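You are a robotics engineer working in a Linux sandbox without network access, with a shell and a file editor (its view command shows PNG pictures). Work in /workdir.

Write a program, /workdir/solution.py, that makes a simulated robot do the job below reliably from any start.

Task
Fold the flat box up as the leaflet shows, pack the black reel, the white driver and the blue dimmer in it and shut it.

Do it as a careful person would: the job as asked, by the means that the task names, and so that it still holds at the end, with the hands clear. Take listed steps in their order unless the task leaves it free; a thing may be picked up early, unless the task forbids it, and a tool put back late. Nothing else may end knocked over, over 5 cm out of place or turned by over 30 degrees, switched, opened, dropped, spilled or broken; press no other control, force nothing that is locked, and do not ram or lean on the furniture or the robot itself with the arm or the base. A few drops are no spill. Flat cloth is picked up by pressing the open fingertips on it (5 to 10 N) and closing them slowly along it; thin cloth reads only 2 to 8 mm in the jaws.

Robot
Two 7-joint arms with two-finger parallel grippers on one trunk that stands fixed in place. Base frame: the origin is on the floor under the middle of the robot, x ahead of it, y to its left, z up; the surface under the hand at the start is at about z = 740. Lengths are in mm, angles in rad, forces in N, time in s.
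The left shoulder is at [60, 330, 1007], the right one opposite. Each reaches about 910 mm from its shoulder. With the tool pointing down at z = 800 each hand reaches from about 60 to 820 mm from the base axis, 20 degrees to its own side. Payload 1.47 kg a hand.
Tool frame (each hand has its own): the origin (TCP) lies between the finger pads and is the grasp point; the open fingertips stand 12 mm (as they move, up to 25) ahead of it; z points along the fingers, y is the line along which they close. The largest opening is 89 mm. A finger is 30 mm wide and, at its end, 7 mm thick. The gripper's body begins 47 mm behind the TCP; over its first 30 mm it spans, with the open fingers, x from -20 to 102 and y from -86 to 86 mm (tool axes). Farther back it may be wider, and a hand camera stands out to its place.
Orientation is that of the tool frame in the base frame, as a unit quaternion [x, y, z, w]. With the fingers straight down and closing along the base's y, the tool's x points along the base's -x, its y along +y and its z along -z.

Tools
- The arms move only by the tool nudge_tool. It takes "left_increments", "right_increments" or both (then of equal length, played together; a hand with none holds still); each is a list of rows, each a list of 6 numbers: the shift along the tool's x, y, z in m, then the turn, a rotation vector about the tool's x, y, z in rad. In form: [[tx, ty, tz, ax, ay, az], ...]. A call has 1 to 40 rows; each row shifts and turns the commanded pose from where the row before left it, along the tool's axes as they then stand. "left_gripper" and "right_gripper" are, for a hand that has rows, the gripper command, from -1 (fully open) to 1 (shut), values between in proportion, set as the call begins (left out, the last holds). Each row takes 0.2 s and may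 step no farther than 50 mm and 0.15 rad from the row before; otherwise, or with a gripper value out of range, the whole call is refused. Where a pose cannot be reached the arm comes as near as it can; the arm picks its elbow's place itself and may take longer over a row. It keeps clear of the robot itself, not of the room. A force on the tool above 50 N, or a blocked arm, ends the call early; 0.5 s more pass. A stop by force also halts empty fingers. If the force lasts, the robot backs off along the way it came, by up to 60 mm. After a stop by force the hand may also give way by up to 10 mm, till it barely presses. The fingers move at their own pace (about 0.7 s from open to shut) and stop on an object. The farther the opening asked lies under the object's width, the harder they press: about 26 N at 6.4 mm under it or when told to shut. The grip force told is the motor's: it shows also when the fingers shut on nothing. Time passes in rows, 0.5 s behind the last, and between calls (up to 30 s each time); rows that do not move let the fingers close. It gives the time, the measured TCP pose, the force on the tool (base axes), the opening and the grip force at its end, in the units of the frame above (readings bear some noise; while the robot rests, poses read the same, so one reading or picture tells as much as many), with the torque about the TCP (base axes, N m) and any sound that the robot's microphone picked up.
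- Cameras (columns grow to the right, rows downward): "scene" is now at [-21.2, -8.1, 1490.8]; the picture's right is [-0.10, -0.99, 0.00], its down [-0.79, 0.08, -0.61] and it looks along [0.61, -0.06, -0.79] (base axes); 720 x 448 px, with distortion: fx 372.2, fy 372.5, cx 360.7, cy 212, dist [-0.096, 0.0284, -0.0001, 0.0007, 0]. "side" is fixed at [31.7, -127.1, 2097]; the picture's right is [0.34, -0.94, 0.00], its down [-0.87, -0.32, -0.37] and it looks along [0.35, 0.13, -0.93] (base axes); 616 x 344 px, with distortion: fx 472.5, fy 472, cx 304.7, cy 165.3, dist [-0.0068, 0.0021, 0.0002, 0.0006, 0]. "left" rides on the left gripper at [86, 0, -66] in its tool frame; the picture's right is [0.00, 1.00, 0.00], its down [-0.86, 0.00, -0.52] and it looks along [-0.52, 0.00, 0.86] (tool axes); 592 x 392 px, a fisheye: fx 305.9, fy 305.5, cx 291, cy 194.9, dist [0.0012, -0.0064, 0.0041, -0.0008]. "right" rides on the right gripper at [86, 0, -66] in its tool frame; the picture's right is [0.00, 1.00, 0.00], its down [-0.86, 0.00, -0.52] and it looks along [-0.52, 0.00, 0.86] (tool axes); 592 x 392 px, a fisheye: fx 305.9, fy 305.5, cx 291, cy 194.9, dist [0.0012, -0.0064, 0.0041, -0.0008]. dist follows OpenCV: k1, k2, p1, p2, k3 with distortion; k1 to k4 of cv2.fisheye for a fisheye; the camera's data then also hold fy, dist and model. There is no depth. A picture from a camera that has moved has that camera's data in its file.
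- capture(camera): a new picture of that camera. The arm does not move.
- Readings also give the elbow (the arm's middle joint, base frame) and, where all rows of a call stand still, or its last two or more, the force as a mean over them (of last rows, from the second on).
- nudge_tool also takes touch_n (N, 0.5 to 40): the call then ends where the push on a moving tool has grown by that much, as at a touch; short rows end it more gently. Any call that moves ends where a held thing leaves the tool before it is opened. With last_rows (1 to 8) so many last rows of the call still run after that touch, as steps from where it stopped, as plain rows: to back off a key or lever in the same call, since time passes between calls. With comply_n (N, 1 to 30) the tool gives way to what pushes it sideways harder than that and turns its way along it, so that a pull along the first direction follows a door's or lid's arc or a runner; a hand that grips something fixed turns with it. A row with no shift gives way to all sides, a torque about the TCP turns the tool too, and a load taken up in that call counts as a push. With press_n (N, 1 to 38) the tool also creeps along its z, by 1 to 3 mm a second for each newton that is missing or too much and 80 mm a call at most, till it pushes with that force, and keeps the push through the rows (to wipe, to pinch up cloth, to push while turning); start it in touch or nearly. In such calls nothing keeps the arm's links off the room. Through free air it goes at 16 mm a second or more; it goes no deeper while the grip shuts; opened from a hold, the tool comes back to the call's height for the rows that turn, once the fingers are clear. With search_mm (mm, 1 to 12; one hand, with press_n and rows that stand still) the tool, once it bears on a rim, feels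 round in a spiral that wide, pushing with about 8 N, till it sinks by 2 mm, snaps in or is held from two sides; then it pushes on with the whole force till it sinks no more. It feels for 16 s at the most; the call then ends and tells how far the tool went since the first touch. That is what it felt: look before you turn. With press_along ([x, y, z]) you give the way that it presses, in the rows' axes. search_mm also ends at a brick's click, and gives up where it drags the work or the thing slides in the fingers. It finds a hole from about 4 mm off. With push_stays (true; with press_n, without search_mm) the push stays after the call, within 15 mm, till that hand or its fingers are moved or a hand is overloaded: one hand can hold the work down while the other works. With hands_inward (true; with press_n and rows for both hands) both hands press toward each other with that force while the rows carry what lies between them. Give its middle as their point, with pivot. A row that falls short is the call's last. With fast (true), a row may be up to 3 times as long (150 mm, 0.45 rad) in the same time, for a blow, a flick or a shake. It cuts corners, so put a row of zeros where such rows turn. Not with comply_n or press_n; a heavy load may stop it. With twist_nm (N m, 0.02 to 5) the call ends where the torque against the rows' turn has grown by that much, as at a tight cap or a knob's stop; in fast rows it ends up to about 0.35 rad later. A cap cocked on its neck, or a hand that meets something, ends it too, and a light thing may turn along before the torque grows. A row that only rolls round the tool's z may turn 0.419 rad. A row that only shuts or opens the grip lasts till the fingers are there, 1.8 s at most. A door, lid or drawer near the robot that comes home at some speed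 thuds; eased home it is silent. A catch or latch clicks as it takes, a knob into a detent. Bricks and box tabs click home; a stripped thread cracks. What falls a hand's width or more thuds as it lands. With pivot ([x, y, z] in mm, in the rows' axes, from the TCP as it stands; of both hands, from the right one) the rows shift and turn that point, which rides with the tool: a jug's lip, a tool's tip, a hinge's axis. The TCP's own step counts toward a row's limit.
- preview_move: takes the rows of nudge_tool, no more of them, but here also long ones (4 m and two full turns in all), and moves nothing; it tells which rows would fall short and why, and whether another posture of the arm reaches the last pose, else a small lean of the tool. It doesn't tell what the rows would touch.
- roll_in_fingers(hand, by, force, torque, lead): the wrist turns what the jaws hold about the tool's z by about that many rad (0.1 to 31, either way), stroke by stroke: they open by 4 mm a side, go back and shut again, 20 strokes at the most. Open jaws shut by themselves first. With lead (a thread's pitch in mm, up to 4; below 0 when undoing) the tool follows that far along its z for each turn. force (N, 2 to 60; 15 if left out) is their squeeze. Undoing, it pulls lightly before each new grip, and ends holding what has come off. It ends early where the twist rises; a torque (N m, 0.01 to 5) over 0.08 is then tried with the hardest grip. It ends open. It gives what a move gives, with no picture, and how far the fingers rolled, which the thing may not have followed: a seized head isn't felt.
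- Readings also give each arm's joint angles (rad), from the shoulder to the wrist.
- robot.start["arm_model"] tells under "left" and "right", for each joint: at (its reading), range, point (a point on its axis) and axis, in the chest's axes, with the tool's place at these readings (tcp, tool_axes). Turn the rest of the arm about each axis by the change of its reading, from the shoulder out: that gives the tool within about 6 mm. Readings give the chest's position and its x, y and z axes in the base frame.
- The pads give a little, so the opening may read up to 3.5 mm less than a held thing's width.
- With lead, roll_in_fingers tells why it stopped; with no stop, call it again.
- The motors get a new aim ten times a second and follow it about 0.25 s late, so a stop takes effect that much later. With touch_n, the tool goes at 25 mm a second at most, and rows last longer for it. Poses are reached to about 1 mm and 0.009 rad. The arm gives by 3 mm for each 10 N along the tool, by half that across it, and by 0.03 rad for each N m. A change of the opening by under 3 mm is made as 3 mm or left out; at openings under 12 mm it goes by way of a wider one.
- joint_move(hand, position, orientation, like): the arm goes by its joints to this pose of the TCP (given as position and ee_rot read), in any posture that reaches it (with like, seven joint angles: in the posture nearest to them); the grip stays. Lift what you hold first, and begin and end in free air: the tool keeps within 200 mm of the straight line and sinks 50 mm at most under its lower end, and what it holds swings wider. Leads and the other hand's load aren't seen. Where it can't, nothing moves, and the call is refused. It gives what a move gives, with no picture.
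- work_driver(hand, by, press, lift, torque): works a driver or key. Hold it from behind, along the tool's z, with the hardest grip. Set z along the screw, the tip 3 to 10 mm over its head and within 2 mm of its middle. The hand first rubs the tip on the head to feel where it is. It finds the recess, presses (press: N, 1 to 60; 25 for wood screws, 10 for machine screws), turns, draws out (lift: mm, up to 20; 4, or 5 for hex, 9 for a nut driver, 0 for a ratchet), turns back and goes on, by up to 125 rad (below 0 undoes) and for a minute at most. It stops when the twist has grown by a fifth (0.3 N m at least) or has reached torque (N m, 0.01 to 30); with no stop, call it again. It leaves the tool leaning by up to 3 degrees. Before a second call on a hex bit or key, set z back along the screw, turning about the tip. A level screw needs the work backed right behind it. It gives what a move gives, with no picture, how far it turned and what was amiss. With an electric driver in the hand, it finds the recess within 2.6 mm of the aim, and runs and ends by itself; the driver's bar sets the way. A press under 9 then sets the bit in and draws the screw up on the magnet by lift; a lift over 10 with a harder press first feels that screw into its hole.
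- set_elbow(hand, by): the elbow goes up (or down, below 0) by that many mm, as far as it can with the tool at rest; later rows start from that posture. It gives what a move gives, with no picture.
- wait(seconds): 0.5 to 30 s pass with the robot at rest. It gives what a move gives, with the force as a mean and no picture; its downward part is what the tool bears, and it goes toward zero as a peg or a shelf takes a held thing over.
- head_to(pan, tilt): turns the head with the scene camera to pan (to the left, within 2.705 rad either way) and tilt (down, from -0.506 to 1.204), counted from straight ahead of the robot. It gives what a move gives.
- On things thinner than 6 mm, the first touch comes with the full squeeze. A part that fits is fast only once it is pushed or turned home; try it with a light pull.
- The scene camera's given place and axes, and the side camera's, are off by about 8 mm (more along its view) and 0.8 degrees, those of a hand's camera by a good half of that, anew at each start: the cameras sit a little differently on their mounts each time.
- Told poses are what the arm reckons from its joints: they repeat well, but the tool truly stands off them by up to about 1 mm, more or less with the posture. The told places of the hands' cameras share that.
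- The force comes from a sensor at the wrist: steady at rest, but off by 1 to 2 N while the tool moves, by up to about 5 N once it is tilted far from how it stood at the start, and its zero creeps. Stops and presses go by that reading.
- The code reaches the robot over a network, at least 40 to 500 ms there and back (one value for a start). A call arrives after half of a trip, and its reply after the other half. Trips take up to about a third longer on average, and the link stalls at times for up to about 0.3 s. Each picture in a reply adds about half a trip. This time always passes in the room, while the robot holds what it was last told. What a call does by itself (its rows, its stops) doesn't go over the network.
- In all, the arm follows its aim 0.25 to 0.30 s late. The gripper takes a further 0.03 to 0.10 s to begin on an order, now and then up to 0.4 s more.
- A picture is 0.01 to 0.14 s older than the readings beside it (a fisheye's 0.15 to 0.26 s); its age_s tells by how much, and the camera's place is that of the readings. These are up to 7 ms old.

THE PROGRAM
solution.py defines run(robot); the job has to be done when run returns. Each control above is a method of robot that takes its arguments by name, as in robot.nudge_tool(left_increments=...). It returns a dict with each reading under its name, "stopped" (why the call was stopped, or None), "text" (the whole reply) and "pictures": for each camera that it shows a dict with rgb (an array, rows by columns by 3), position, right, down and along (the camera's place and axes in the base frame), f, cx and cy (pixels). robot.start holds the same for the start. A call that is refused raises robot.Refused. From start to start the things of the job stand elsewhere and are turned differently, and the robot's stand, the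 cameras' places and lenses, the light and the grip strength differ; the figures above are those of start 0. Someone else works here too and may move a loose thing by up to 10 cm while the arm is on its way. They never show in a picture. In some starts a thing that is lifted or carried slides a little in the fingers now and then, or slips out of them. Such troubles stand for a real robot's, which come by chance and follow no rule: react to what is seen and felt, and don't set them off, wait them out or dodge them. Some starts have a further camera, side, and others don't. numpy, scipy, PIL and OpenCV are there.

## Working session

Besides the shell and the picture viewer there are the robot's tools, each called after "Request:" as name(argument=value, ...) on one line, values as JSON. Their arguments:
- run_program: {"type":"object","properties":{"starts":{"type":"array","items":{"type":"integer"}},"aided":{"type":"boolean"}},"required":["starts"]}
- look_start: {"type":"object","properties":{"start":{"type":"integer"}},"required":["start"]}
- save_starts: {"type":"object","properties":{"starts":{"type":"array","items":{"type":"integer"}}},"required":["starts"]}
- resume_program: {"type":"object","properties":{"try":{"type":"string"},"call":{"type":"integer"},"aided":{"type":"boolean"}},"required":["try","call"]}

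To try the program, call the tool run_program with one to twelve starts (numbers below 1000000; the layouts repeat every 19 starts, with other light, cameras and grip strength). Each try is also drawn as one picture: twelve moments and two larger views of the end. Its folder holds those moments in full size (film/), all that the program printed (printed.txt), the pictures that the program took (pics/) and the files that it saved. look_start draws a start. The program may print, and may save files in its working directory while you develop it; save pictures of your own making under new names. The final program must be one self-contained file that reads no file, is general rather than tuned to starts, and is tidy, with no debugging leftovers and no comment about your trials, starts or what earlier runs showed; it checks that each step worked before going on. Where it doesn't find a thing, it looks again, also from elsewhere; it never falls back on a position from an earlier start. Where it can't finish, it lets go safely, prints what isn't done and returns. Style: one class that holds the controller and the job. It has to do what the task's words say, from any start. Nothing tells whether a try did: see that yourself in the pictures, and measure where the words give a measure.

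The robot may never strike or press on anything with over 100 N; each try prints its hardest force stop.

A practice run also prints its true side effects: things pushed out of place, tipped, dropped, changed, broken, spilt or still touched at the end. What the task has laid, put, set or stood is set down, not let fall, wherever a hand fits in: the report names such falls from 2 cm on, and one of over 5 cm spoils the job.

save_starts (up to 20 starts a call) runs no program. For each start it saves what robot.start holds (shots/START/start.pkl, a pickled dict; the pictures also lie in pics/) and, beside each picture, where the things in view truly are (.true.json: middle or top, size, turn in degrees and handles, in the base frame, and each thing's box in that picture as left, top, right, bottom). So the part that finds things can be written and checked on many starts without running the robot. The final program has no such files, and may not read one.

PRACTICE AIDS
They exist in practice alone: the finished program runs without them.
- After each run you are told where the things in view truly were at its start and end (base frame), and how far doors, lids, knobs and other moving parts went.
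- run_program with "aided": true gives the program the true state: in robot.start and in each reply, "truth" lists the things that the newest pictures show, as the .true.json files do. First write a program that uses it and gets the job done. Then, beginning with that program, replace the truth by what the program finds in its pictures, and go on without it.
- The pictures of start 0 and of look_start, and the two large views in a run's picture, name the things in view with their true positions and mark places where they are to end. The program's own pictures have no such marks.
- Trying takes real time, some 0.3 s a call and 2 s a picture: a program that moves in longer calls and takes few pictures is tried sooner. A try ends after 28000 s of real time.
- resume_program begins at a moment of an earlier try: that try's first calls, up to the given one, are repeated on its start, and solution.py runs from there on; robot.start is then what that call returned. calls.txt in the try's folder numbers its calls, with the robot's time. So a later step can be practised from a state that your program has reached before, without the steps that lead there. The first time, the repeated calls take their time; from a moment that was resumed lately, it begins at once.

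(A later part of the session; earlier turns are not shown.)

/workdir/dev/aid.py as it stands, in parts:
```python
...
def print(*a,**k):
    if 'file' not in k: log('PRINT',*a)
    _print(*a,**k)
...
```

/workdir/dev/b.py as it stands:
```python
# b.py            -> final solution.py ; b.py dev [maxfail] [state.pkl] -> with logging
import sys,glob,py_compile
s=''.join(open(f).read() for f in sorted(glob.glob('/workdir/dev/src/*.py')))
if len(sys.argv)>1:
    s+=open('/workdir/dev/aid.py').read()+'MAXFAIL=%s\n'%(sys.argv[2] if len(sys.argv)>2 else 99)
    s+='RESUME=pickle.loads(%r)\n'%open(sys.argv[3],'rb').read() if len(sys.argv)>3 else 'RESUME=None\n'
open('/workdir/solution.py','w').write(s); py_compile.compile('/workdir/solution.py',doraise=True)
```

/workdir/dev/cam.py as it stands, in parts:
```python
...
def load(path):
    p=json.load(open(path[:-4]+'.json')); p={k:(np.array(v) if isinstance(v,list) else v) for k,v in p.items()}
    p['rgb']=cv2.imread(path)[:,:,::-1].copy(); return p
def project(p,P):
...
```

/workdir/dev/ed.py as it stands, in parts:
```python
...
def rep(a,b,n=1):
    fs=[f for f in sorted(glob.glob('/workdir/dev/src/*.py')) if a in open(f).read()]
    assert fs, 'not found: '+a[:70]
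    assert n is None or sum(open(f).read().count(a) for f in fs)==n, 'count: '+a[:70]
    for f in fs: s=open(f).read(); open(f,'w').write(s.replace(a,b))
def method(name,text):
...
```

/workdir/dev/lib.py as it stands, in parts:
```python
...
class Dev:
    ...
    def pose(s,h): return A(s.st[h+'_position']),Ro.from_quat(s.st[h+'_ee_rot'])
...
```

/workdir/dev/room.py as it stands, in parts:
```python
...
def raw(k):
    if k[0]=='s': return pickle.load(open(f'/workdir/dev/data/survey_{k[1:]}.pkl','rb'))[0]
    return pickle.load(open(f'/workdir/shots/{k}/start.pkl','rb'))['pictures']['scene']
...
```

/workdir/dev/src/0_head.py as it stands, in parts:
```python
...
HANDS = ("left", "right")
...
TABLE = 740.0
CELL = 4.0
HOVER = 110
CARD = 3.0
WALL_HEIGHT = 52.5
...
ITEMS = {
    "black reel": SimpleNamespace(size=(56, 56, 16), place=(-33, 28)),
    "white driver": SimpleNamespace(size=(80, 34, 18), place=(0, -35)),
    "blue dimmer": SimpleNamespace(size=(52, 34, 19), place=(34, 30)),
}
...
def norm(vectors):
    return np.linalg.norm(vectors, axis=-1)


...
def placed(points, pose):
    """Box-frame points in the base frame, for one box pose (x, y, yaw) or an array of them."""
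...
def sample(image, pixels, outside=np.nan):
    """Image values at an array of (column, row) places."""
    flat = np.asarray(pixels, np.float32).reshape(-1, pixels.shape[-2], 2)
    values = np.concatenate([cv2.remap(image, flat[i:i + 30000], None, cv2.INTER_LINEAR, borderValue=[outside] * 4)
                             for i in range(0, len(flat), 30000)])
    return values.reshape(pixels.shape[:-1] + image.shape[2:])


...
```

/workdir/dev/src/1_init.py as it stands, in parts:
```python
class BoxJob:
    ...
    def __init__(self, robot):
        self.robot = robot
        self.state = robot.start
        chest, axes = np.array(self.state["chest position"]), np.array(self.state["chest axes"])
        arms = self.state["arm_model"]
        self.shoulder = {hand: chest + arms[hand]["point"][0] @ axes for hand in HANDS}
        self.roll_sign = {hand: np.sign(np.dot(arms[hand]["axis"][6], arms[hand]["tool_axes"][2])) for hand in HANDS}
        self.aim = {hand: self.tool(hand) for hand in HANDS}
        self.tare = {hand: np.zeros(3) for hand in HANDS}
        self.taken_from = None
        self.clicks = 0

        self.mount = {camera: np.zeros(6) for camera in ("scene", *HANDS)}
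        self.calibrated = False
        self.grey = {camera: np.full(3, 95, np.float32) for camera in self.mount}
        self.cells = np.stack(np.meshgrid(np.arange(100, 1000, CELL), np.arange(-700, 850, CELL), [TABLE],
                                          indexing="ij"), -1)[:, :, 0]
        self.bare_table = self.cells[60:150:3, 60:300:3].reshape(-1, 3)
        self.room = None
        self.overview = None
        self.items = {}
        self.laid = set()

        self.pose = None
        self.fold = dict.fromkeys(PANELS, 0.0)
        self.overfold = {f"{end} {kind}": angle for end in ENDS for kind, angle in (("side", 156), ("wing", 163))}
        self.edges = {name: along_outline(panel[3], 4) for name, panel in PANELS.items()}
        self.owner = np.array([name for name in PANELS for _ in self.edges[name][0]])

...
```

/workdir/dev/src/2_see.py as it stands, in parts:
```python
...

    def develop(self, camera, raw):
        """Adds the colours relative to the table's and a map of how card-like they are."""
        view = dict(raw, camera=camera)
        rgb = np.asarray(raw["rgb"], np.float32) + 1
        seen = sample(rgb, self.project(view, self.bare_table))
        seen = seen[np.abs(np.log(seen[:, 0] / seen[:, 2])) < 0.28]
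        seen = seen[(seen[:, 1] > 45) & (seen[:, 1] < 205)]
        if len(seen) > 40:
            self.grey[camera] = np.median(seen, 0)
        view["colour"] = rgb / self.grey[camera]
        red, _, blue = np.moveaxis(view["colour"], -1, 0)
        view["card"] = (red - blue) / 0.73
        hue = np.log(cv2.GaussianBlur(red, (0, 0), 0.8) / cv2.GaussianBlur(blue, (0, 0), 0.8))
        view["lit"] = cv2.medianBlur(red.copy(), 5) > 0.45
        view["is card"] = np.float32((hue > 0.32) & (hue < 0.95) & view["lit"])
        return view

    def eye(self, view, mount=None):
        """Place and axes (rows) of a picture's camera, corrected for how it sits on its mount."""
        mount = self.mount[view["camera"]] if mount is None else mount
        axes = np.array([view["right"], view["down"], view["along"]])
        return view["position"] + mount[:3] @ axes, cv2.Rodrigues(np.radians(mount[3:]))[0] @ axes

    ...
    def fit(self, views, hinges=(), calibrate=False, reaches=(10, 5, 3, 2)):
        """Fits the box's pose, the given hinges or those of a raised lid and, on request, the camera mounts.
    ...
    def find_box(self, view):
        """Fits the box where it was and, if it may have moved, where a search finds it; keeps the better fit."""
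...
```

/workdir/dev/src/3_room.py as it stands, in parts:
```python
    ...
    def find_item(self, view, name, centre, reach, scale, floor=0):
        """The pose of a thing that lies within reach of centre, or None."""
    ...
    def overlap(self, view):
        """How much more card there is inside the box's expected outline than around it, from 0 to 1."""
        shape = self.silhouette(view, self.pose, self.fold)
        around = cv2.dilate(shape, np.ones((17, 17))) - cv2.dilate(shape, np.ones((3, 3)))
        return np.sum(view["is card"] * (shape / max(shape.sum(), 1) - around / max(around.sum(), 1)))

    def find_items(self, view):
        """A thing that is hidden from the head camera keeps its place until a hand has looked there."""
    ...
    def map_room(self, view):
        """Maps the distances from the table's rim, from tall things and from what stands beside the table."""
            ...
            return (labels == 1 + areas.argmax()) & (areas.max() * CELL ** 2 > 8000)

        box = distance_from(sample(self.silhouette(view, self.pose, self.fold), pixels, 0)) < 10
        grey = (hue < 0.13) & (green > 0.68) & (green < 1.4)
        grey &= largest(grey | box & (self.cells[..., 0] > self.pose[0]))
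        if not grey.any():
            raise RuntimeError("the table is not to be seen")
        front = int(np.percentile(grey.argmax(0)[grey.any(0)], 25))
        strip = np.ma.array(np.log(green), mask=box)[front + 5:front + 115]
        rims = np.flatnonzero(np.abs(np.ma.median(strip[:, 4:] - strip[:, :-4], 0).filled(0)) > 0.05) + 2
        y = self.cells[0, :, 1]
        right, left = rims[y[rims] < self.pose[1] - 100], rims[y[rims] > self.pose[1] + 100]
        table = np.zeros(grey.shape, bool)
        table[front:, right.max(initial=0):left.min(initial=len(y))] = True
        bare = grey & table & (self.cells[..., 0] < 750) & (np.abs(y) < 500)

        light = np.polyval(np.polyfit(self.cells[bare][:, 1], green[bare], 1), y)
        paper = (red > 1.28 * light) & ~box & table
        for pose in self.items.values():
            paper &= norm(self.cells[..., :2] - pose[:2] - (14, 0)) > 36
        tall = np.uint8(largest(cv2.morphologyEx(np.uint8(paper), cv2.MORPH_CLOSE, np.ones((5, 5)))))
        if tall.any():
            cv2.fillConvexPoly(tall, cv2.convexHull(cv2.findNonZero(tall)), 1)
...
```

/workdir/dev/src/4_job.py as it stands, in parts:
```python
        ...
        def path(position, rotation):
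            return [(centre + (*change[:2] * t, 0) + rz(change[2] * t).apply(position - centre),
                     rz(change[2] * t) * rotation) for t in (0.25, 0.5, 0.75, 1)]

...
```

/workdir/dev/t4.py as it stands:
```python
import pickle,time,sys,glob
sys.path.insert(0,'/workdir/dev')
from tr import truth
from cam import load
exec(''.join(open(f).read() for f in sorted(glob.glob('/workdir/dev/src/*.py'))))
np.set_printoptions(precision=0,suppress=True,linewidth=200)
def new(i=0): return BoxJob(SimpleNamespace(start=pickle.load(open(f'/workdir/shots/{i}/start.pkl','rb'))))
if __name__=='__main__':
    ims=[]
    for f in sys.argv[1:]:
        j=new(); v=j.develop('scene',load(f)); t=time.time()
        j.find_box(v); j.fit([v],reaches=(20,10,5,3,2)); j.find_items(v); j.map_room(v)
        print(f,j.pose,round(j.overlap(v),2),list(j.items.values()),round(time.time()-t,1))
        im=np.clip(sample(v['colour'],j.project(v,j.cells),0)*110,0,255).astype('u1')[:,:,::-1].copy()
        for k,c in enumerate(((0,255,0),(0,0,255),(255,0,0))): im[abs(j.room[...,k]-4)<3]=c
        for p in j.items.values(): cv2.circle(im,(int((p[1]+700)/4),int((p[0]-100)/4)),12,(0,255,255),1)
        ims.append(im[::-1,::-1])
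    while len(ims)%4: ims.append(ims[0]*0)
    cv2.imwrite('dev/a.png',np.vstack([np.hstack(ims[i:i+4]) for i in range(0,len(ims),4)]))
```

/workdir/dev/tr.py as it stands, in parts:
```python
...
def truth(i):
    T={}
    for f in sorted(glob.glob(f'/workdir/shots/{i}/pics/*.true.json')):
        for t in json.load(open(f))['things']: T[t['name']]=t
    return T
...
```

View /workdir/dev/a.png

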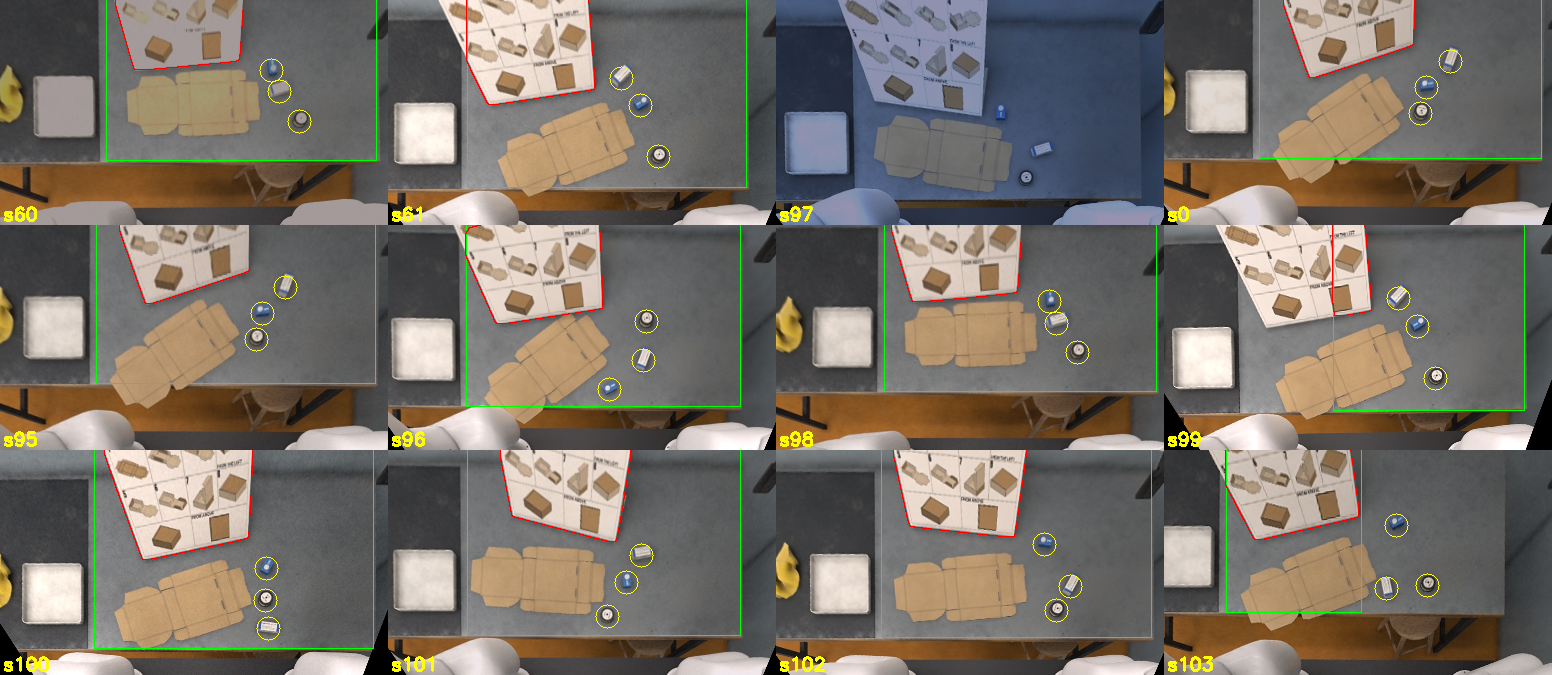

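View /workdir/dev/b.png

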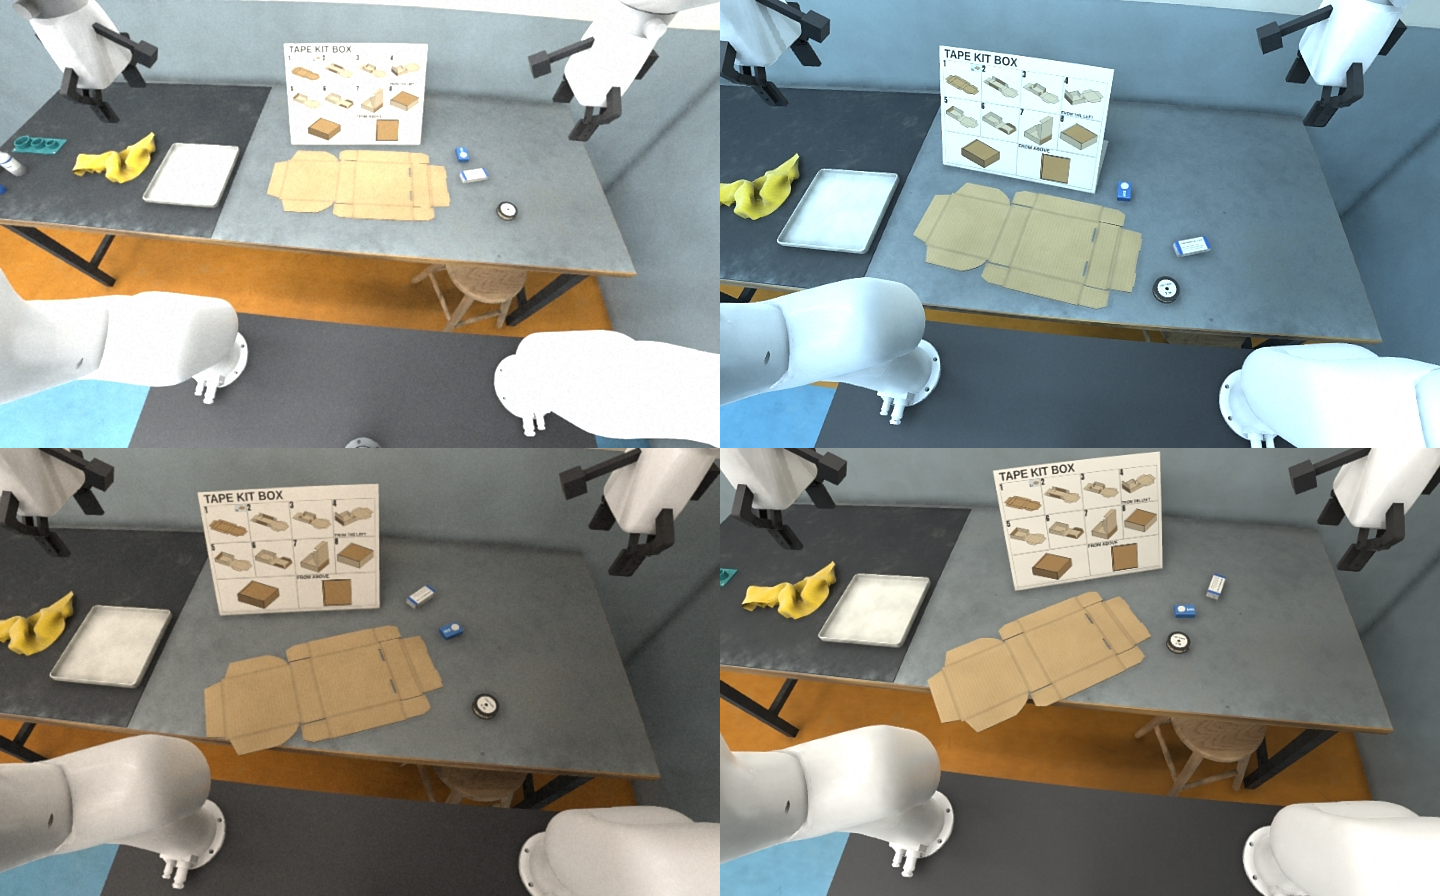

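Request:
save_starts(starts=[114,115,116,117,118,119,120,121,122,123,124,125,126,127,128,129,130,131,132,133])

```text
shots/114: start.pkl, pics/000_scene.true.json, pics/000_right.true.json, pics/000_left.true.json, pics/000_side.true.json
shots/115: start.pkl, pics/000_scene.true.json, pics/000_right.true.json, pics/000_left.true.json, pics/000_side.true.json
shots/116: start.pkl, pics/000_scene.true.json, pics/000_right.true.json, pics/000_left.true.json, pics/000_side.true.json
shots/117: start.pkl, pics/000_scene.true.json, pics/000_right.true.json, pics/000_left.true.json, pics/000_side.true.json
shots/118: start.pkl, pics/000_scene.true.json, pics/000_right.true.json, pics/000_left.true.json, pics/000_side.true.json
shots/119: start.pkl, pics/000_scene.true.json, pics/000_right.true.json, pics/000_left.true.json, pics/000_side.true.json
shots/120: start.pkl, pics/000_scene.true.json, pics/000_right.true.json, pics/000_left.true.json, pics/000_side.true.json
shots/121: start.pkl, pics/000_scene.true.json, pics/000_right.true.json, pics/000_left.true.json, pics/000_side.true.json
shots/122: start.pkl, pics/000_scene.true.json, pics/000_right.true.json, pics/000_left.true.json, pics/000_side.true.json
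shots/123: start.pkl, pics/000_scene.true.json, pics/000_right.true.json, pics/000_left.true.json, pics/000_side.true.json
shots/124: start.pkl, pics/000_scene.true.json, pics/000_right.true.json, pics/000_left.true.json, pics/000_side.true.json
shots/125: start.pkl, pics/000_scene.true.json, pics/000_right.true.json, pics/000_left.true.json, pics/000_side.true.json
shots/126: start.pkl, pics/000_scene.true.json, pics/000_right.true.json, pics/000_left.true.json, pics/000_side.true.json
shots/127: start.pkl, pics/000_scene.true.json, pics/000_right.true.json, pics/000_left.true.json, pics/000_side.true.json
shots/128: start.pkl, pics/000_scene.true.json, pics/000_right.true.json, pics/000_left.true.json, pics/000_side.true.json
shots/129: start.pkl, pics/000_scene.true.json, pics/000_right.true.json, pics/000_left.true.json, pics/000_side.true.json
shots/130: start.pkl, pics/000_scene.true.json, pics/000_right.true.json, pics/000_left.true.json, pics/000_side.true.json
shots/131: start.pkl, pics/000_scene.true.json, pics/000_right.true.json, pics/000_left.true.json, pics/000_side.true.json
shots/132: start.pkl, pics/000_scene.true.json, pics/000_right.true.json, pics/000_left.true.json, pics/000_side.true.json
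shots/133: start.pkl, pics/000_scene.true.json, pics/000_right.true.json, pics/000_left.true.json, pics/000_side.true.json
```

Request:
save_starts(starts=[134,135,136,137,138,139,140,141,142,143,144,145,146,147,148,149,150,151,152,153])

```text
shots/134: start.pkl, pics/000_scene.true.json, pics/000_right.true.json, pics/000_left.true.json, pics/000_side.true.json
shots/135: start.pkl, pics/000_scene.true.json, pics/000_right.true.json, pics/000_left.true.json, pics/000_side.true.json
shots/136: start.pkl, pics/000_scene.true.json, pics/000_right.true.json, pics/000_left.true.json, pics/000_side.true.json
shots/137: start.pkl, pics/000_scene.true.json, pics/000_right.true.json, pics/000_left.true.json, pics/000_side.true.json
shots/138: start.pkl, pics/000_scene.true.json, pics/000_right.true.json, pics/000_left.true.json, pics/000_side.true.json
shots/139: start.pkl, pics/000_scene.true.json, pics/000_right.true.json, pics/000_left.true.json, pics/000_side.true.json
shots/140: start.pkl, pics/000_scene.true.json, pics/000_right.true.json, pics/000_left.true.json, pics/000_side.true.json
shots/141: start.pkl, pics/000_scene.true.json, pics/000_right.true.json, pics/000_left.true.json, pics/000_side.true.json
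shots/142: start.pkl, pics/000_scene.true.json, pics/000_right.true.json, pics/000_left.true.json, pics/000_side.true.json
shots/143: start.pkl, pics/000_scene.true.json, pics/000_right.true.json, pics/000_left.true.json, pics/000_side.true.json
shots/144: start.pkl, pics/000_scene.true.json, pics/000_right.true.json, pics/000_left.true.json, pics/000_side.true.json
shots/145: start.pkl, pics/000_scene.true.json, pics/000_right.true.json, pics/000_left.true.json, pics/000_side.true.json
shots/146: start.pkl, pics/000_scene.true.json, pics/000_right.true.json, pics/000_left.true.json, pics/000_side.true.json
shots/147: start.pkl, pics/000_scene.true.json, pics/000_right.true.json, pics/000_left.true.json, pics/000_side.true.json
shots/148: start.pkl, pics/000_scene.true.json, pics/000_right.true.json, pics/000_left.true.json, pics/000_side.true.json
shots/149: start.pkl, pics/000_scene.true.json, pics/000_right.true.json, pics/000_left.true.json, pics/000_side.true.json
shots/150: start.pkl, pics/000_scene.true.json, pics/000_right.true.json, pics/000_left.true.json, pics/000_side.true.json
shots/151: start.pkl, pics/000_scene.true.json, pics/000_right.true.json, pics/000_left.true.json, pics/000_side.true.json
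shots/152: start.pkl, pics/000_scene.true.json, pics/000_right.true.json, pics/000_left.true.json, pics/000_side.true.json
shots/153: start.pkl, pics/000_scene.true.json, pics/000_right.true.json, pics/000_left.true.json, pics/000_side.true.json
```

Request:
save_starts(starts=[154,155,156,157,158,159,160,161,162,163,164,165,166,167,168,169,170,171,172,173])

```text
shots/154: start.pkl, pics/000_scene.true.json, pics/000_right.true.json, pics/000_left.true.json, pics/000_side.true.json
shots/155: start.pkl, pics/000_scene.true.json, pics/000_right.true.json, pics/000_left.true.json, pics/000_side.true.json
shots/156: start.pkl, pics/000_scene.true.json, pics/000_right.true.json, pics/000_left.true.json, pics/000_side.true.json
shots/157: start.pkl, pics/000_scene.true.json, pics/000_right.true.json, pics/000_left.true.json, pics/000_side.true.json
shots/158: start.pkl, pics/000_scene.true.json, pics/000_right.true.json, pics/000_left.true.json, pics/000_side.true.json
shots/159: start.pkl, pics/000_scene.true.json, pics/000_right.true.json, pics/000_left.true.json, pics/000_side.true.json
shots/160: start.pkl, pics/000_scene.true.json, pics/000_right.true.json, pics/000_left.true.json, pics/000_side.true.json
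shots/161: start.pkl, pics/000_scene.true.json, pics/000_right.true.json, pics/000_left.true.json, pics/000_side.true.json
shots/162: start.pkl, pics/000_scene.true.json, pics/000_right.true.json, pics/000_left.true.json, pics/000_side.true.json
shots/163: start.pkl, pics/000_scene.true.json, pics/000_right.true.json, pics/000_left.true.json, pics/000_side.true.json
shots/164: start.pkl, pics/000_scene.true.json, pics/000_right.true.json, pics/000_left.true.json, pics/000_side.true.json
shots/165: start.pkl, pics/000_scene.true.json, pics/000_right.true.json, pics/000_left.true.json, pics/000_side.true.json
shots/166: start.pkl, pics/000_scene.true.json, pics/000_right.true.json, pics/000_left.true.json, pics/000_side.true.json
shots/167: start.pkl, pics/000_scene.true.json, pics/000_right.true.json, pics/000_left.true.json, pics/000_side.true.json
shots/168: start.pkl, pics/000_scene.true.json, pics/000_right.true.json, pics/000_left.true.json, pics/000_side.true.json
shots/169: start.pkl, pics/000_scene.true.json, pics/000_right.true.json, pics/000_left.true.json, pics/000_side.true.json
shots/170: start.pkl, pics/000_scene.true.json, pics/000_right.true.json, pics/000_left.true.json, pics/000_side.true.json
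shots/171: start.pkl, pics/000_scene.true.json, pics/000_right.true.json, pics/000_left.true.json, pics/000_side.true.json
shots/172: start.pkl, pics/000_scene.true.json, pics/000_right.true.json, pics/000_left.true.json, pics/000_side.true.json
shots/173: start.pkl, pics/000_scene.true.json, pics/000_right.true.json, pics/000_left.true.json, pics/000_side.true.json
```

```bash
cd /workdir && cat dev/tr.py; cat > dev/stats.py <<'E'
import sys,os; sys.path.insert(0,'/workdir/dev')
from t4 import *
import json
def pose_of(k):
    for cam in ('scene','side','left','right'):
        f=f'/workdir/shots/{k}/pics/000_{cam}.true.json'
        if os.path.exists(f):
            t=json.load(open(f)); t=t['things'] if isinstance(t,dict) else t
            for x in t:
                if x['name']=='flat box': return np.r_[x['centre'][:2],x['yaw']]
KS=sorted(int(k) for k in os.listdir('/workdir/shots'))
if __name__=='__main__':
    rows=[]
    for k in KS:
        j=new(k); P=pose_of(k)
        card=placed([(x,y,3) for x in range(-70,71,10) for y in range(-170,290,10)],P)
        tab=placed([(x,y,0) for x in range(-100,101,10) for y in range(-400,-215,10)]+[(x,y,0) for x in (-145,-140,140,145) for y in range(-200,200,5)],P)
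        for cam in ('scene','left','right'):
            v=dict(j.state['pictures'][cam],camera=cam); rgb=np.float32(v['rgb'])+1
            c=np.nanmedian(sample(rgb,j.project(v,card)),0); t=np.nanmedian(sample(rgb,j.project(v,tab)),0)
            g=cv2.cvtColor(rgb,cv2.COLOR_RGB2GRAY); noise=np.median(np.abs(g-cv2.medianBlur(g,3)))
            rows.append((k,cam,*t,*c,np.log(t[0]/t[2]),np.log(c[0]/c[2])-np.log(t[0]/t[2]),(c/t)[0]-(c/t)[2],noise))
    pickle.dump(rows,open('/workdir/dev/data/stats.pkl','wb'))
    np.set_printoptions(precision=2)
    for cam in ('scene','left','right'):
        R=[r for r in rows if r[1]==cam]; A=np.array([r[2:] for r in R]); K=np.array([r[0] for r in R])
        for name,i in (('tab g',1),('card r',3),('cast',6),('dhue',7),('card',8),('noise',9)):
            o=np.argsort(A[:,i]); o=o[np.isfinite(A[o,i])]
            print(cam,name,'lo',[(int(K[x]),round(float(A[x,i]),2)) for x in o[:4]],'med',round(np.nanmedian(A[:,i]),2),'hi',[(int(K[x]),round(float(A[x,i]),2)) for x in o[-5:]])
E
python3 dev/stats.py 2>&1 | grep -v -i warn
```

```text
import json,glob,numpy as np,pickle
def truth(i):
    T={}
    for f in sorted(glob.glob(f'/workdir/shots/{i}/pics/*.true.json')):
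        for t in json.load(open(f))['things']: T[t['name']]=t
    return T
if __name__=='__main__':
    names=set()
    for i in range(19):
        T=truth(i); names|=set(T)
        s=pickle.load(open(f'/workdir/shots/{i}/start.pkl','rb'))
        print(i,*[(T[n]['centre'],T[n]['yaw']) for n in ['flat box','black reel','white driver','blue dimmer']],T['flat box']['size'],T['black reel']['size'],T['white driver']['size'],T['blue dimmer']['size'],s['chest position'])
    print(names)
    acc={}
    for i in range(19):
        T=truth(i); c=np.array(T['flat box']['centre']); 
        a=np.radians(T['flat box']['yaw'])
        R=np.array([[np.cos(a),np.sin(a),0],[-np.sin(a),np.cos(a),0],[0,0,1]])
        for n,t in T.items():
            if 'pivot' in t:
                acc.setdefault(n,[]).append(np.r_[R@(t['centre']-c),R@(t['pivot']-c),R@t['axis'],R@(t['handles'][0]-c) if 'handles' in t else [0,0,0],t['shut_open']])
    np.set_printoptions(precision=1,suppress=True,linewidth=200)
    for n,v in acc.items(): print(n.ljust(28),len(v),np.mean(v,0),np.std(v,0).max().round(1))
scene tab g lo [(127, 69.5), (3, 83.65), (100, 86.43), (148, 86.48)] med 101.43 hi [(101, 124.2), (118, 124.56), (0, 129.14), (116, 132.98), (97, 146.34)]
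scene card r lo [(127, 118.41), (100, 133.46), (3, 135.59), (106, 135.87)] med 161.36 hi [(131, 185.49), (150, 187.22), (101, 190.42), (118, 195.05), (0, 202.96)]
scene cast lo [(97, -0.34), (123, -0.18), (114, -0.14), (138, -0.12)] med -0.02 hi [(7, 0.08), (156, 0.08), (148, 0.08), (127, 0.11), (16, 0.11)]
scene dhue lo [(116, 0.47), (14, 0.47), (125, 0.48), (16, 0.48)] med 0.51 hi [(102, 0.54), (136, 0.54), (2, 0.54), (4, 0.54), (100, 0.54)]
scene card lo [(116, 0.54), (14, 0.58), (142, 0.59), (97, 0.61)] med 0.65 hi [(100, 0.71), (169, 0.71), (117, 0.71), (3, 0.71), (136, 0.75)]
scene noise lo [(121, 0.18), (167, 0.18), (166, 0.19), (96, 0.29)] med 0.59 hi [(142, 1.0), (105, 1.0), (163, 1.0), (159, 1.06), (3, 1.1)]
left tab g lo [(155, 72.86), (117, 82.4), (165, 86.66), (15, 87.7)] med 104.31 hi [(163, 121.03), (153, 126.27), (14, 126.28), (132, 140.62), (140, 147.0)]
left card r lo [(155, 123.75), (165, 131.51), (138, 134.31), (120, 136.14)] med 165.24 hi [(105, 186.9), (14, 190.54), (153, 194.89), (132, 220.42), (140, 221.85)]
left cast lo [(120, -0.18), (3, -0.12), (139, -0.12), (106, -0.1)] med -0.02 hi [(2, 0.07), (169, 0.08), (160, 0.08), (115, 0.08), (12, 0.21)]
left dhue lo [(130, 0.48), (132, 0.49), (168, 0.49), (16, 0.5)] med 0.52 hi [(165, 0.55), (119, 0.55), (99, 0.55), (135, 0.55), (15, 0.56)]
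left card lo [(130, 0.61), (132, 0.62), (161, 0.62), (142, 0.62)] med 0.67 hi [(162, 0.72), (136, 0.73), (117, 0.73), (15, 0.73), (3, 0.74)]
left noise lo [(61, 0.11), (127, 0.11), (114, 0.23), (16, 0.26)] med 0.47 hi [(142, 0.89), (7, 0.89), (108, 0.93), (123, 0.94), (126, 1.06)]
right tab g lo [(3, 81.04), (149, 87.78), (7, 88.03), (162, 91.4)] med 109.59 hi [(9, 125.64), (109, 125.84), (130, 127.29), (172, 159.77), (118, 194.34)]
right card r lo [(123, 138.59), (149, 138.85), (7, 139.0), (165, 141.4)] med 165.52 hi [(143, 185.59), (109, 186.19), (130, 190.77), (172, 255.29), (118, 255.72)]
right cast lo [(123, -0.14), (1, -0.14), (146, -0.13), (105, -0.13)] med -0.02 hi [(168, 0.07), (150, 0.07), (145, 0.08), (173, 0.08), (126, 0.13)]
right dhue lo [(118, 0.37), (168, 0.45), (12, 0.46), (130, 0.46)] med 0.52 hi [(131, 0.54), (98, 0.54), (116, 0.54), (157, 0.54), (99, 0.55)]
right card lo [(118, 0.43), (168, 0.53), (9, 0.55), (130, 0.56)] med 0.64 hi [(169, 0.69), (162, 0.7), (98, 0.71), (10, 0.71), (3, 0.76)]
right noise lo [(172, 0.11), (61, 0.11), (15, 0.18), (157, 0.19)] med 0.53 hi [(131, 0.99), (166, 0.99), (154, 1.0), (14, 1.0), (119, 1.0)]
```

```bash
cd /workdir && python3 - <<'E'
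import pickle,cv2,numpy as np
def sh(k,c): return pickle.load(open(f'/workdir/shots/{k}/start.pkl','rb'))['pictures'][c]['rgb']
ims=[sh(118,'right'),sh(172,'right'),sh(140,'left'),sh(155,'left'),sh(12,'left'),sh(127,'scene')]
for im in ims[:3]+[pickle.load(open(f'/workdir/dev/data/survey_{k}.pkl','rb'))[0]['rgb'] for k in (60,97)]:
    for c in range(3): print(np.histogram(im[...,c],bins=list(range(224,257,2)))[0]//50)
    print()
ims=[cv2.resize(i[:,:,::-1],(480,320)) for i in ims]
cv2.imwrite('/workdir/dev/b.png',np.vstack([np.hstack(ims[:3]),np.hstack(ims[3:])]))
E
```

```text
[  3   3   3   3   5   5   5   4   5   4   5   8  13  22  96 685]
[ 32  27  23  15  15  17  18  22  27  36  43  46  51  54  85 395]
[ 25  19  16  10   8   6   4   4   3   3   3   4   5   7  37 262]

[  9   5   6   8  11  10  12  12  12  14  16  25  32  38  46 458]
[  3   3   3   3   2   2   2   2   2   3   3   3   3   3   6 232]
[  5   5   6   6   4   5   5   4   4   5   6   8  12  19  32 145]

[116 111  97  75  50  32  21  13   9   8   7   5   5   6  32 302]
[  3   3   4   4   5   5   4   4   4   5   5   5   4   7  37 286]
[ 4  4  4  5  4  5  5  5  6 11 23 43 60 55 51 79]

[  23   24   24   26   24   23   23   22   21   23   21   24   37   97
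  245 1010]
[ 20  22  26  31  38  44  50  50  53  50  47  39  40  88 213 867]
[ 14  13  13  12  12  11  11  12  10  10  11  16  33 100 243 900]

[ 37  41  46  49  43  48  53  55  56  43  31  24  15  12  22 138]
[ 17  20  18  16  16  15  15  17  17  19  18  21  21  23  80 819]
[ 16  14  15  16  20  23  27  31  30  27  21  16  16  20  89 966]
```

View /workdir/dev/b.png

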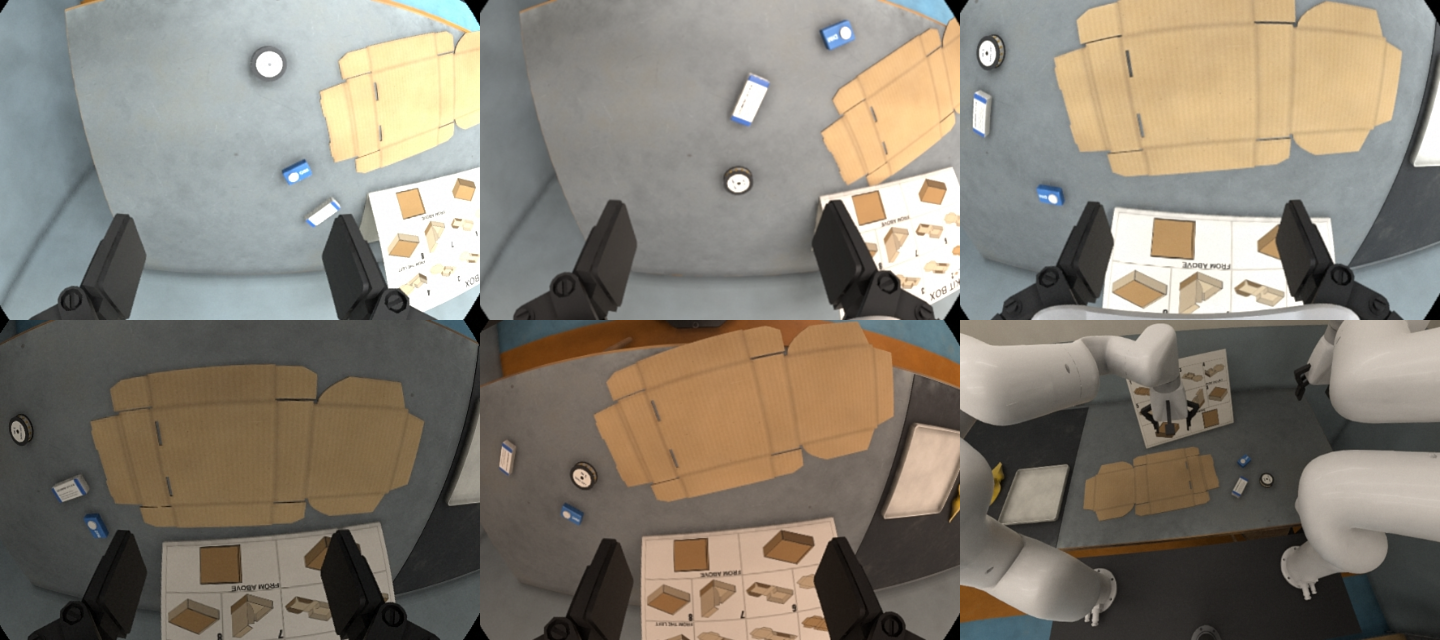

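```bash
cd /workdir && cat dev/ed.py && python3 - <<'E'
exec(open('/workdir/dev/ed.py').read())
method('develop','''    def develop(self, camera, raw):
        """Adds the colours relative to the table's and a map of how card-like they are."""
        view = dict(raw, camera=camera)
        rgb = np.asarray(raw["rgb"], np.float32) + 1
        seen = sample(rgb, self.project(view, self.bare_table))
        seen = seen[(seen[:, 1] > 45) & (seen[:, 1] < CLIPPING)]
        tint = np.log(seen[:, 0] / seen[:, 2])
        if len(seen) > 40:
            seen = seen[np.abs(tint - self.tint.setdefault(camera, np.percentile(tint, 25))) < 0.2]
        if len(seen) > 40:
            self.grey[camera] = np.median(seen, 0)

        # What is clipped by overexposure is taken to be as bright as card or paper usually is.
        lost = np.maximum(1.7 - 256 / self.grey[camera], 0)
        view["colour"] = rgb / self.grey[camera] + lost * np.clip((rgb - CLIPPING) / 8, 0, 1)
        red, _, blue = np.moveaxis(view["colour"], -1, 0)
        view["card"] = (red - blue) / 0.73
        hue = np.log(cv2.GaussianBlur(red, (0, 0), 0.8) / cv2.GaussianBlur(blue, (0, 0), 0.8))
        view["lit"] = cv2.medianBlur(red.copy(), 5) > 0.45
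        view["is card"] = np.float32((hue > 0.32) & (hue < 0.95) & view["lit"])
        return view
''')
rep("CELL = 4.0\n","CELL = 4.0\nCLIPPING = 245\n")
rep("""        self.grey = {camera: np.full(3, 95, np.float32) for camera in self.mount}
""","""        self.tint = {}
        self.grey = {camera: np.full(3, 105, np.float32) for camera in self.mount}
""")
rep("""        strip = np.ma.array(np.log(green), mask=box)[front + 5:front + 115]
        rims = np.flatnonzero(np.abs(np.ma.median(strip[:, 4:] - strip[:, :-4], 0).filled(0)) > 0.05) + 2
        y = self.cells[0, :, 1]
        right, left = rims[y[rims] < self.pose[1] - 100], rims[y[rims] > self.pose[1] + 100]
        table = np.zeros(grey.shape, bool)
        table[front:, right.max(initial=0):left.min(initial=len(y))] = True
""","""        strip, y = slice(front + 5, front + 115), self.cells[0, :, 1]
        right, left = np.median(grey[strip].argmax(1)), len(y) - np.median(grey[strip, ::-1].argmax(1))

        # A wall can be as grey as the table: the rim then shows as a straight step in brightness.
        plain = cv2.erode(np.uint8(grey), np.ones((3, 3)))
        steps = np.log(green[:, 4:] / green[:, :-4]) * plain[:, 4:] * plain[:, :-4]
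        seams = np.flatnonzero(np.median(steps[strip], 0) > 0.05) + 2
        table = np.zeros(grey.shape, bool)
        table[front:, int(max(right, *seams[y[seams] < self.pose[1]], 0)):int(left)] = True
""")
E
python3 dev/room.py s60 s61 s97 s0 s95 s96 s98 s99 s100 s101 s102 s103
```

```text
import glob
def rep(a,b,n=1):
    fs=[f for f in sorted(glob.glob('/workdir/dev/src/*.py')) if a in open(f).read()]
    assert fs, 'not found: '+a[:70]
    assert n is None or sum(open(f).read().count(a) for f in fs)==n, 'count: '+a[:70]
    for f in fs: s=open(f).read(); open(f,'w').write(s.replace(a,b))
def method(name,text):
    import re
    for f in sorted(glob.glob('/workdir/dev/src/*.py')):
        s=open(f).read(); m=re.search(r'(    @staticmethod\n)?    def %s\('%name,s) 
        while m and s[m.start()-1:m.start()] not in ('\n',''): m=re.compile(r'(    @staticmethod\n)?    def %s\('%name).search(s,m.end())
        if m:
            e=re.compile(r'^(    def |    @|    # ---|\ndef )',re.M).search(s,m.end()); e=e.start() if e else len(s)
            open(f,'w').write(s[:m.start()]+(text.strip('\n')+'\n\n' if text else '')+s[e:]); return
    raise KeyError(name)
s60 grey [187. 184. 184.] [586.  -0.   3.] 0.95 3 front 356.0 y -660.0 452.0 tall 7750
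s61 grey [104. 101. 101.] [420.  66.  21.] 0.93 3 front 248.0 y -592.0 556.0 tall 12126
s97 grey [134. 134. 134.] [373. 103.  -8.] 0.96 3 front 208.0 y -604.0 536.0 tall 13653
s0 grey [131. 130. 130.] [521.  89.  33.] 0.89 3 front 364.0 y -664.0 492.0 tall 7488
s95 grey [121. 119. 120.] [518.  90.  34.] 0.93 3 front 364.0 y -660.0 488.0 tall 7581
s96 grey [104. 102. 102.] [462. 158.  37.] 0.92 3 front 272.0 y -700.0 560.0 tall 11552
s98 grey [107. 105. 105.] [561.  -0.   2.] 0.94 3 front 332.0 y -680.0 440.0 tall 8565
s99 grey [102. 100. 100.] [432.  61.  22.] 0.93 3 front 260.0 y -684.0 548.0 tall 11735
s100 grey [87. 84. 83.] [393.  49.  18.] 0.96 3 front 204.0 y -652.0 496.0 tall 12807
s101 grey [121. 121. 121.] [474. 176.  -3.] 0.96 3 front 256.0 y -700.0 556.0 tall 9341
s102 grey [111. 112. 112.] [449.  43.   5.] 0.94 3 front 248.0 y -660.0 452.0 tall 9699
s103 grey [100.  98.  98.] [482. 203.  21.] 0.94 3 front 348.0 y -512.0 628.0 tall 9867
```

View /workdir/dev/a.png

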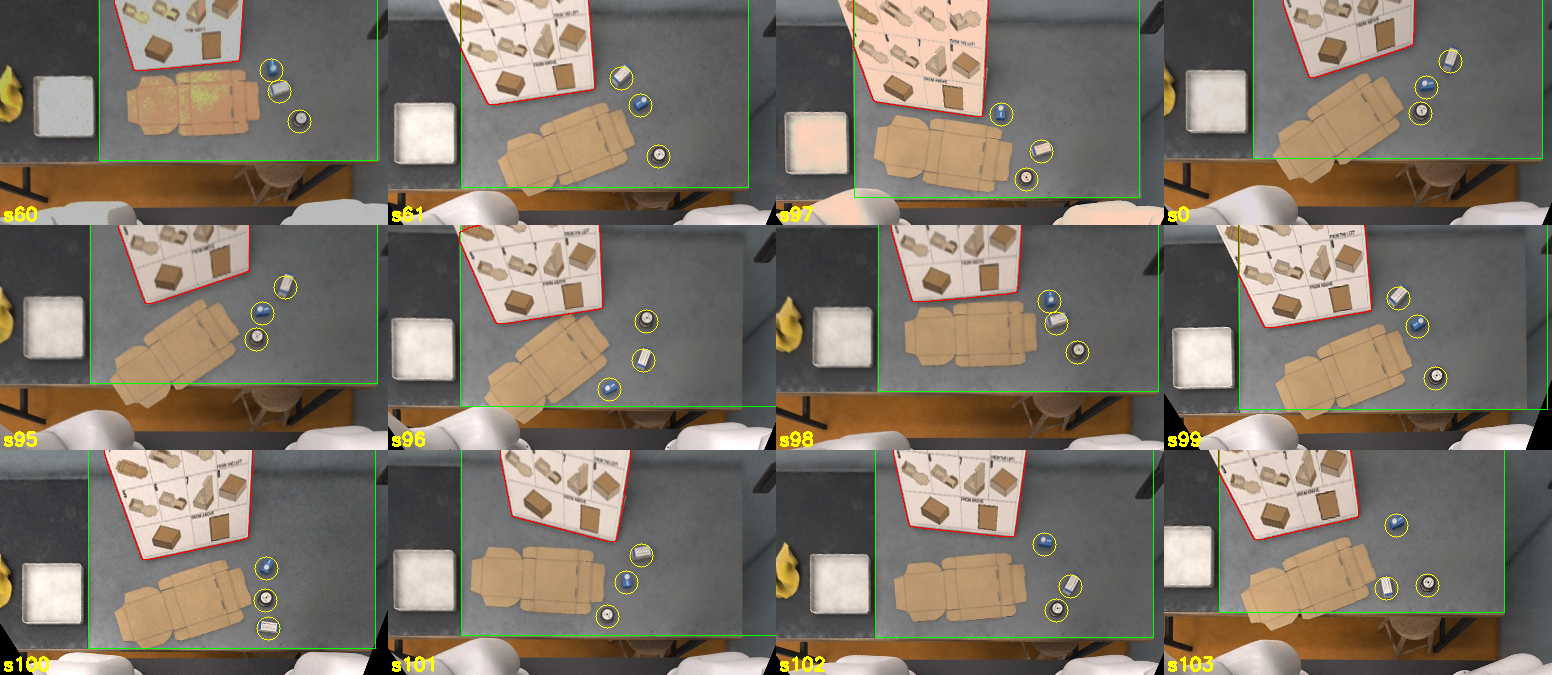

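```bash
cd /workdir && python3 - <<'E'
exec(open('/workdir/dev/ed.py').read())
rep('''        # What is clipped by overexposure is taken to be as bright as card or paper usually is.
        lost = np.maximum(1.7 - 256 / self.grey[camera], 0)
        view["colour"] = rgb / self.grey[camera] + lost * np.clip((rgb - CLIPPING) / 8, 0, 1)
''','''        # A channel clipped by overexposure is taken to be as bright as the others, and at least as paper.
        colour = rgb / self.grey[camera]
        lost = np.maximum(colour.max(-1, keepdims=True), 1.7) - colour
        view["colour"] = colour + lost * np.clip((rgb - CLIPPING) / 8, 0, 1)
''')
rep('''        plain = cv2.erode(np.uint8(grey), np.ones((3, 3)))
        steps = np.log(green[:, 4:] / green[:, :-4]) * plain[:, 4:] * plain[:, :-4]
''','''        steps = np.log(green[:, 4:] / green[:, :-4]) * (cv2.dilate(red, np.ones((5, 5)))[:, 4:] < 1.3)
''')
rep('int(max(right, *seams[y[seams] < self.pose[1]], 0)):int(left)','int(max([right, *seams[y[seams] < self.pose[1]]])):int(left)')
E
python3 dev/room.py s60 s61 s97 s0 s95 s96 s98 s99 s100 s101 s102 s103
```

```text
s60 grey [187. 184. 184.] [586.  -0.   3.] 0.95 3 front 356.0 y -656.0 452.0 tall 7750
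s61 grey [104. 101. 101.] [420.  66.  21.] 0.93 3 front 248.0 y -584.0 556.0 tall 12126
s97 grey [134. 134. 134.] [373. 103.  -8.] 0.96 3 front 208.0 y -600.0 536.0 tall 13653
s0 grey [131. 130. 130.] [521.  89.  33.] 0.89 3 front 364.0 y -660.0 492.0 tall 7488
s95 grey [121. 119. 120.] [518.  90.  34.] 0.93 3 front 364.0 y -652.0 488.0 tall 7581
s96 grey [104. 102. 102.] [462. 158.  37.] 0.92 3 front 272.0 y -560.0 560.0 tall 11552
s98 grey [107. 105. 105.] [561.  -0.   2.] 0.94 3 front 332.0 y -672.0 440.0 tall 8565
s99 grey [102. 100. 100.] [432.  61.  22.] 0.93 3 front 260.0 y -592.0 548.0 tall 11735
s100 grey [87. 84. 83.] [393.  49.  18.] 0.96 3 front 204.0 y -644.0 496.0 tall 12807
s101 grey [121. 121. 121.] [474. 176.  -3.] 0.96 3 front 256.0 y -560.0 556.0 tall 9341
s102 grey [111. 112. 112.] [449.  43.   5.] 0.94 3 front 248.0 y -652.0 452.0 tall 9699
s103 grey [100.  98.  98.] [482. 203.  21.] 0.94 3 front 348.0 y -504.0 628.0 tall 9867
```

```bash
cd /workdir && cp -r dev/src dev/src_v4 && cat > dev/all.py <<'E'
import sys,os; sys.path.insert(0,'/workdir/dev')
from stats import *
from multiprocessing import Pool
cv2.setNumThreads(1)
def one(k):
    j=new(k); T=truth(k); P=pose_of(k); out=[]
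    v=j.develop('scene',j.state['pictures']['scene'])
    if not j.find_box(v): return f'{k} no box'
    if np.abs(j.pose-P).max()>35: out.append(f'pose {j.pose-P}')
    j.find_items(v)
    try: j.map_room(v)
    except RuntimeError as e: out.append(str(e))
    for cam in HANDS:
        v=j.develop(cam,j.state['pictures'][cam]); j.pose=P.copy()
        n=j.fit([v],reaches=(20,10,5,3,2)); o=j.overlap(v)
        if (o<.85 and n>20) or k in (118,172,140,132,155,12,120,97): out.append(f'{cam} n{n} ov{o:.2f} {j.pose-P} g{j.grey[cam]}')
        for name in ITEMS:
            c=np.array(T[name]['centre'],float); u=j.project(v,c)
            if cam=='right' and 70<u[0]<520 and 30<u[1]<230:
                f=j.find_item(v,name,c,30,1)
                if f is None or norm(f[:2]-c[:2])>14: out.append(f'{name} {f} {c}')
    return f'{k} '+'; '.join(out) if out else None
if __name__=='__main__':
    for r in Pool(os.cpu_count()).map(one,KS):
        if r: print(r)
E
nproc; time python3 dev/all.py 2>&1 | tail -40
```

```text
2
12 left n163 ov0.74 [5. 1. 0.] g[111. 101.  92.]; right n192 ov0.92 [1. 4. 0.] g[109. 113. 112.]
97 left n162 ov0.98 [-2. -7.  0.] g[88. 92. 94.]; right n246 ov0.99 [4. 3. 0.] g[101. 106. 106.]
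118 left n152 ov0.86 [-1. -0. -0.] g[102. 109. 109.]; right n159 ov0.97 [ 3. -0. -0.] g[173. 182. 183.]
120 left n167 ov0.88 [ 2.  4. -0.] g[83. 96. 99.]; right n149 ov0.96 [-9. -7.  0.] g[93. 97. 93.]
122 left n163 ov0.73 [ 2. -2.  0.] g[109. 112. 106.]
132 left n380 ov0.98 [ 5. -2.  0.] g[132. 134. 129.]; right n98 ov0.95 [-5. -0.  0.] g[106. 110. 107.]
140 left n148 ov0.94 [-2.  2.  1.] g[140. 147. 148.]; right n163 ov0.98 [-0. -3. -0.] g[ 98. 104. 104.]
154 blue dimmer [524. -87. 182.] [533. -76. 749.]
155 left n295 ov0.99 [ 0. -1.  1.] g[78. 79. 76.]; right n236 ov0.97 [ 1. -3. -0.] g[104. 104. 101.]
172 left n259 ov0.99 [-2. -7. -1.] g[84. 86. 81.]; right n217 ov0.97 [-5.  5. -1.] g[153. 151. 146.]
real	1m45.464s
user	3m14.569s
sys	0m0.996s
```

```bash
cd /workdir && python3 dev/b.py dev 6
```

```text
(no output)
```

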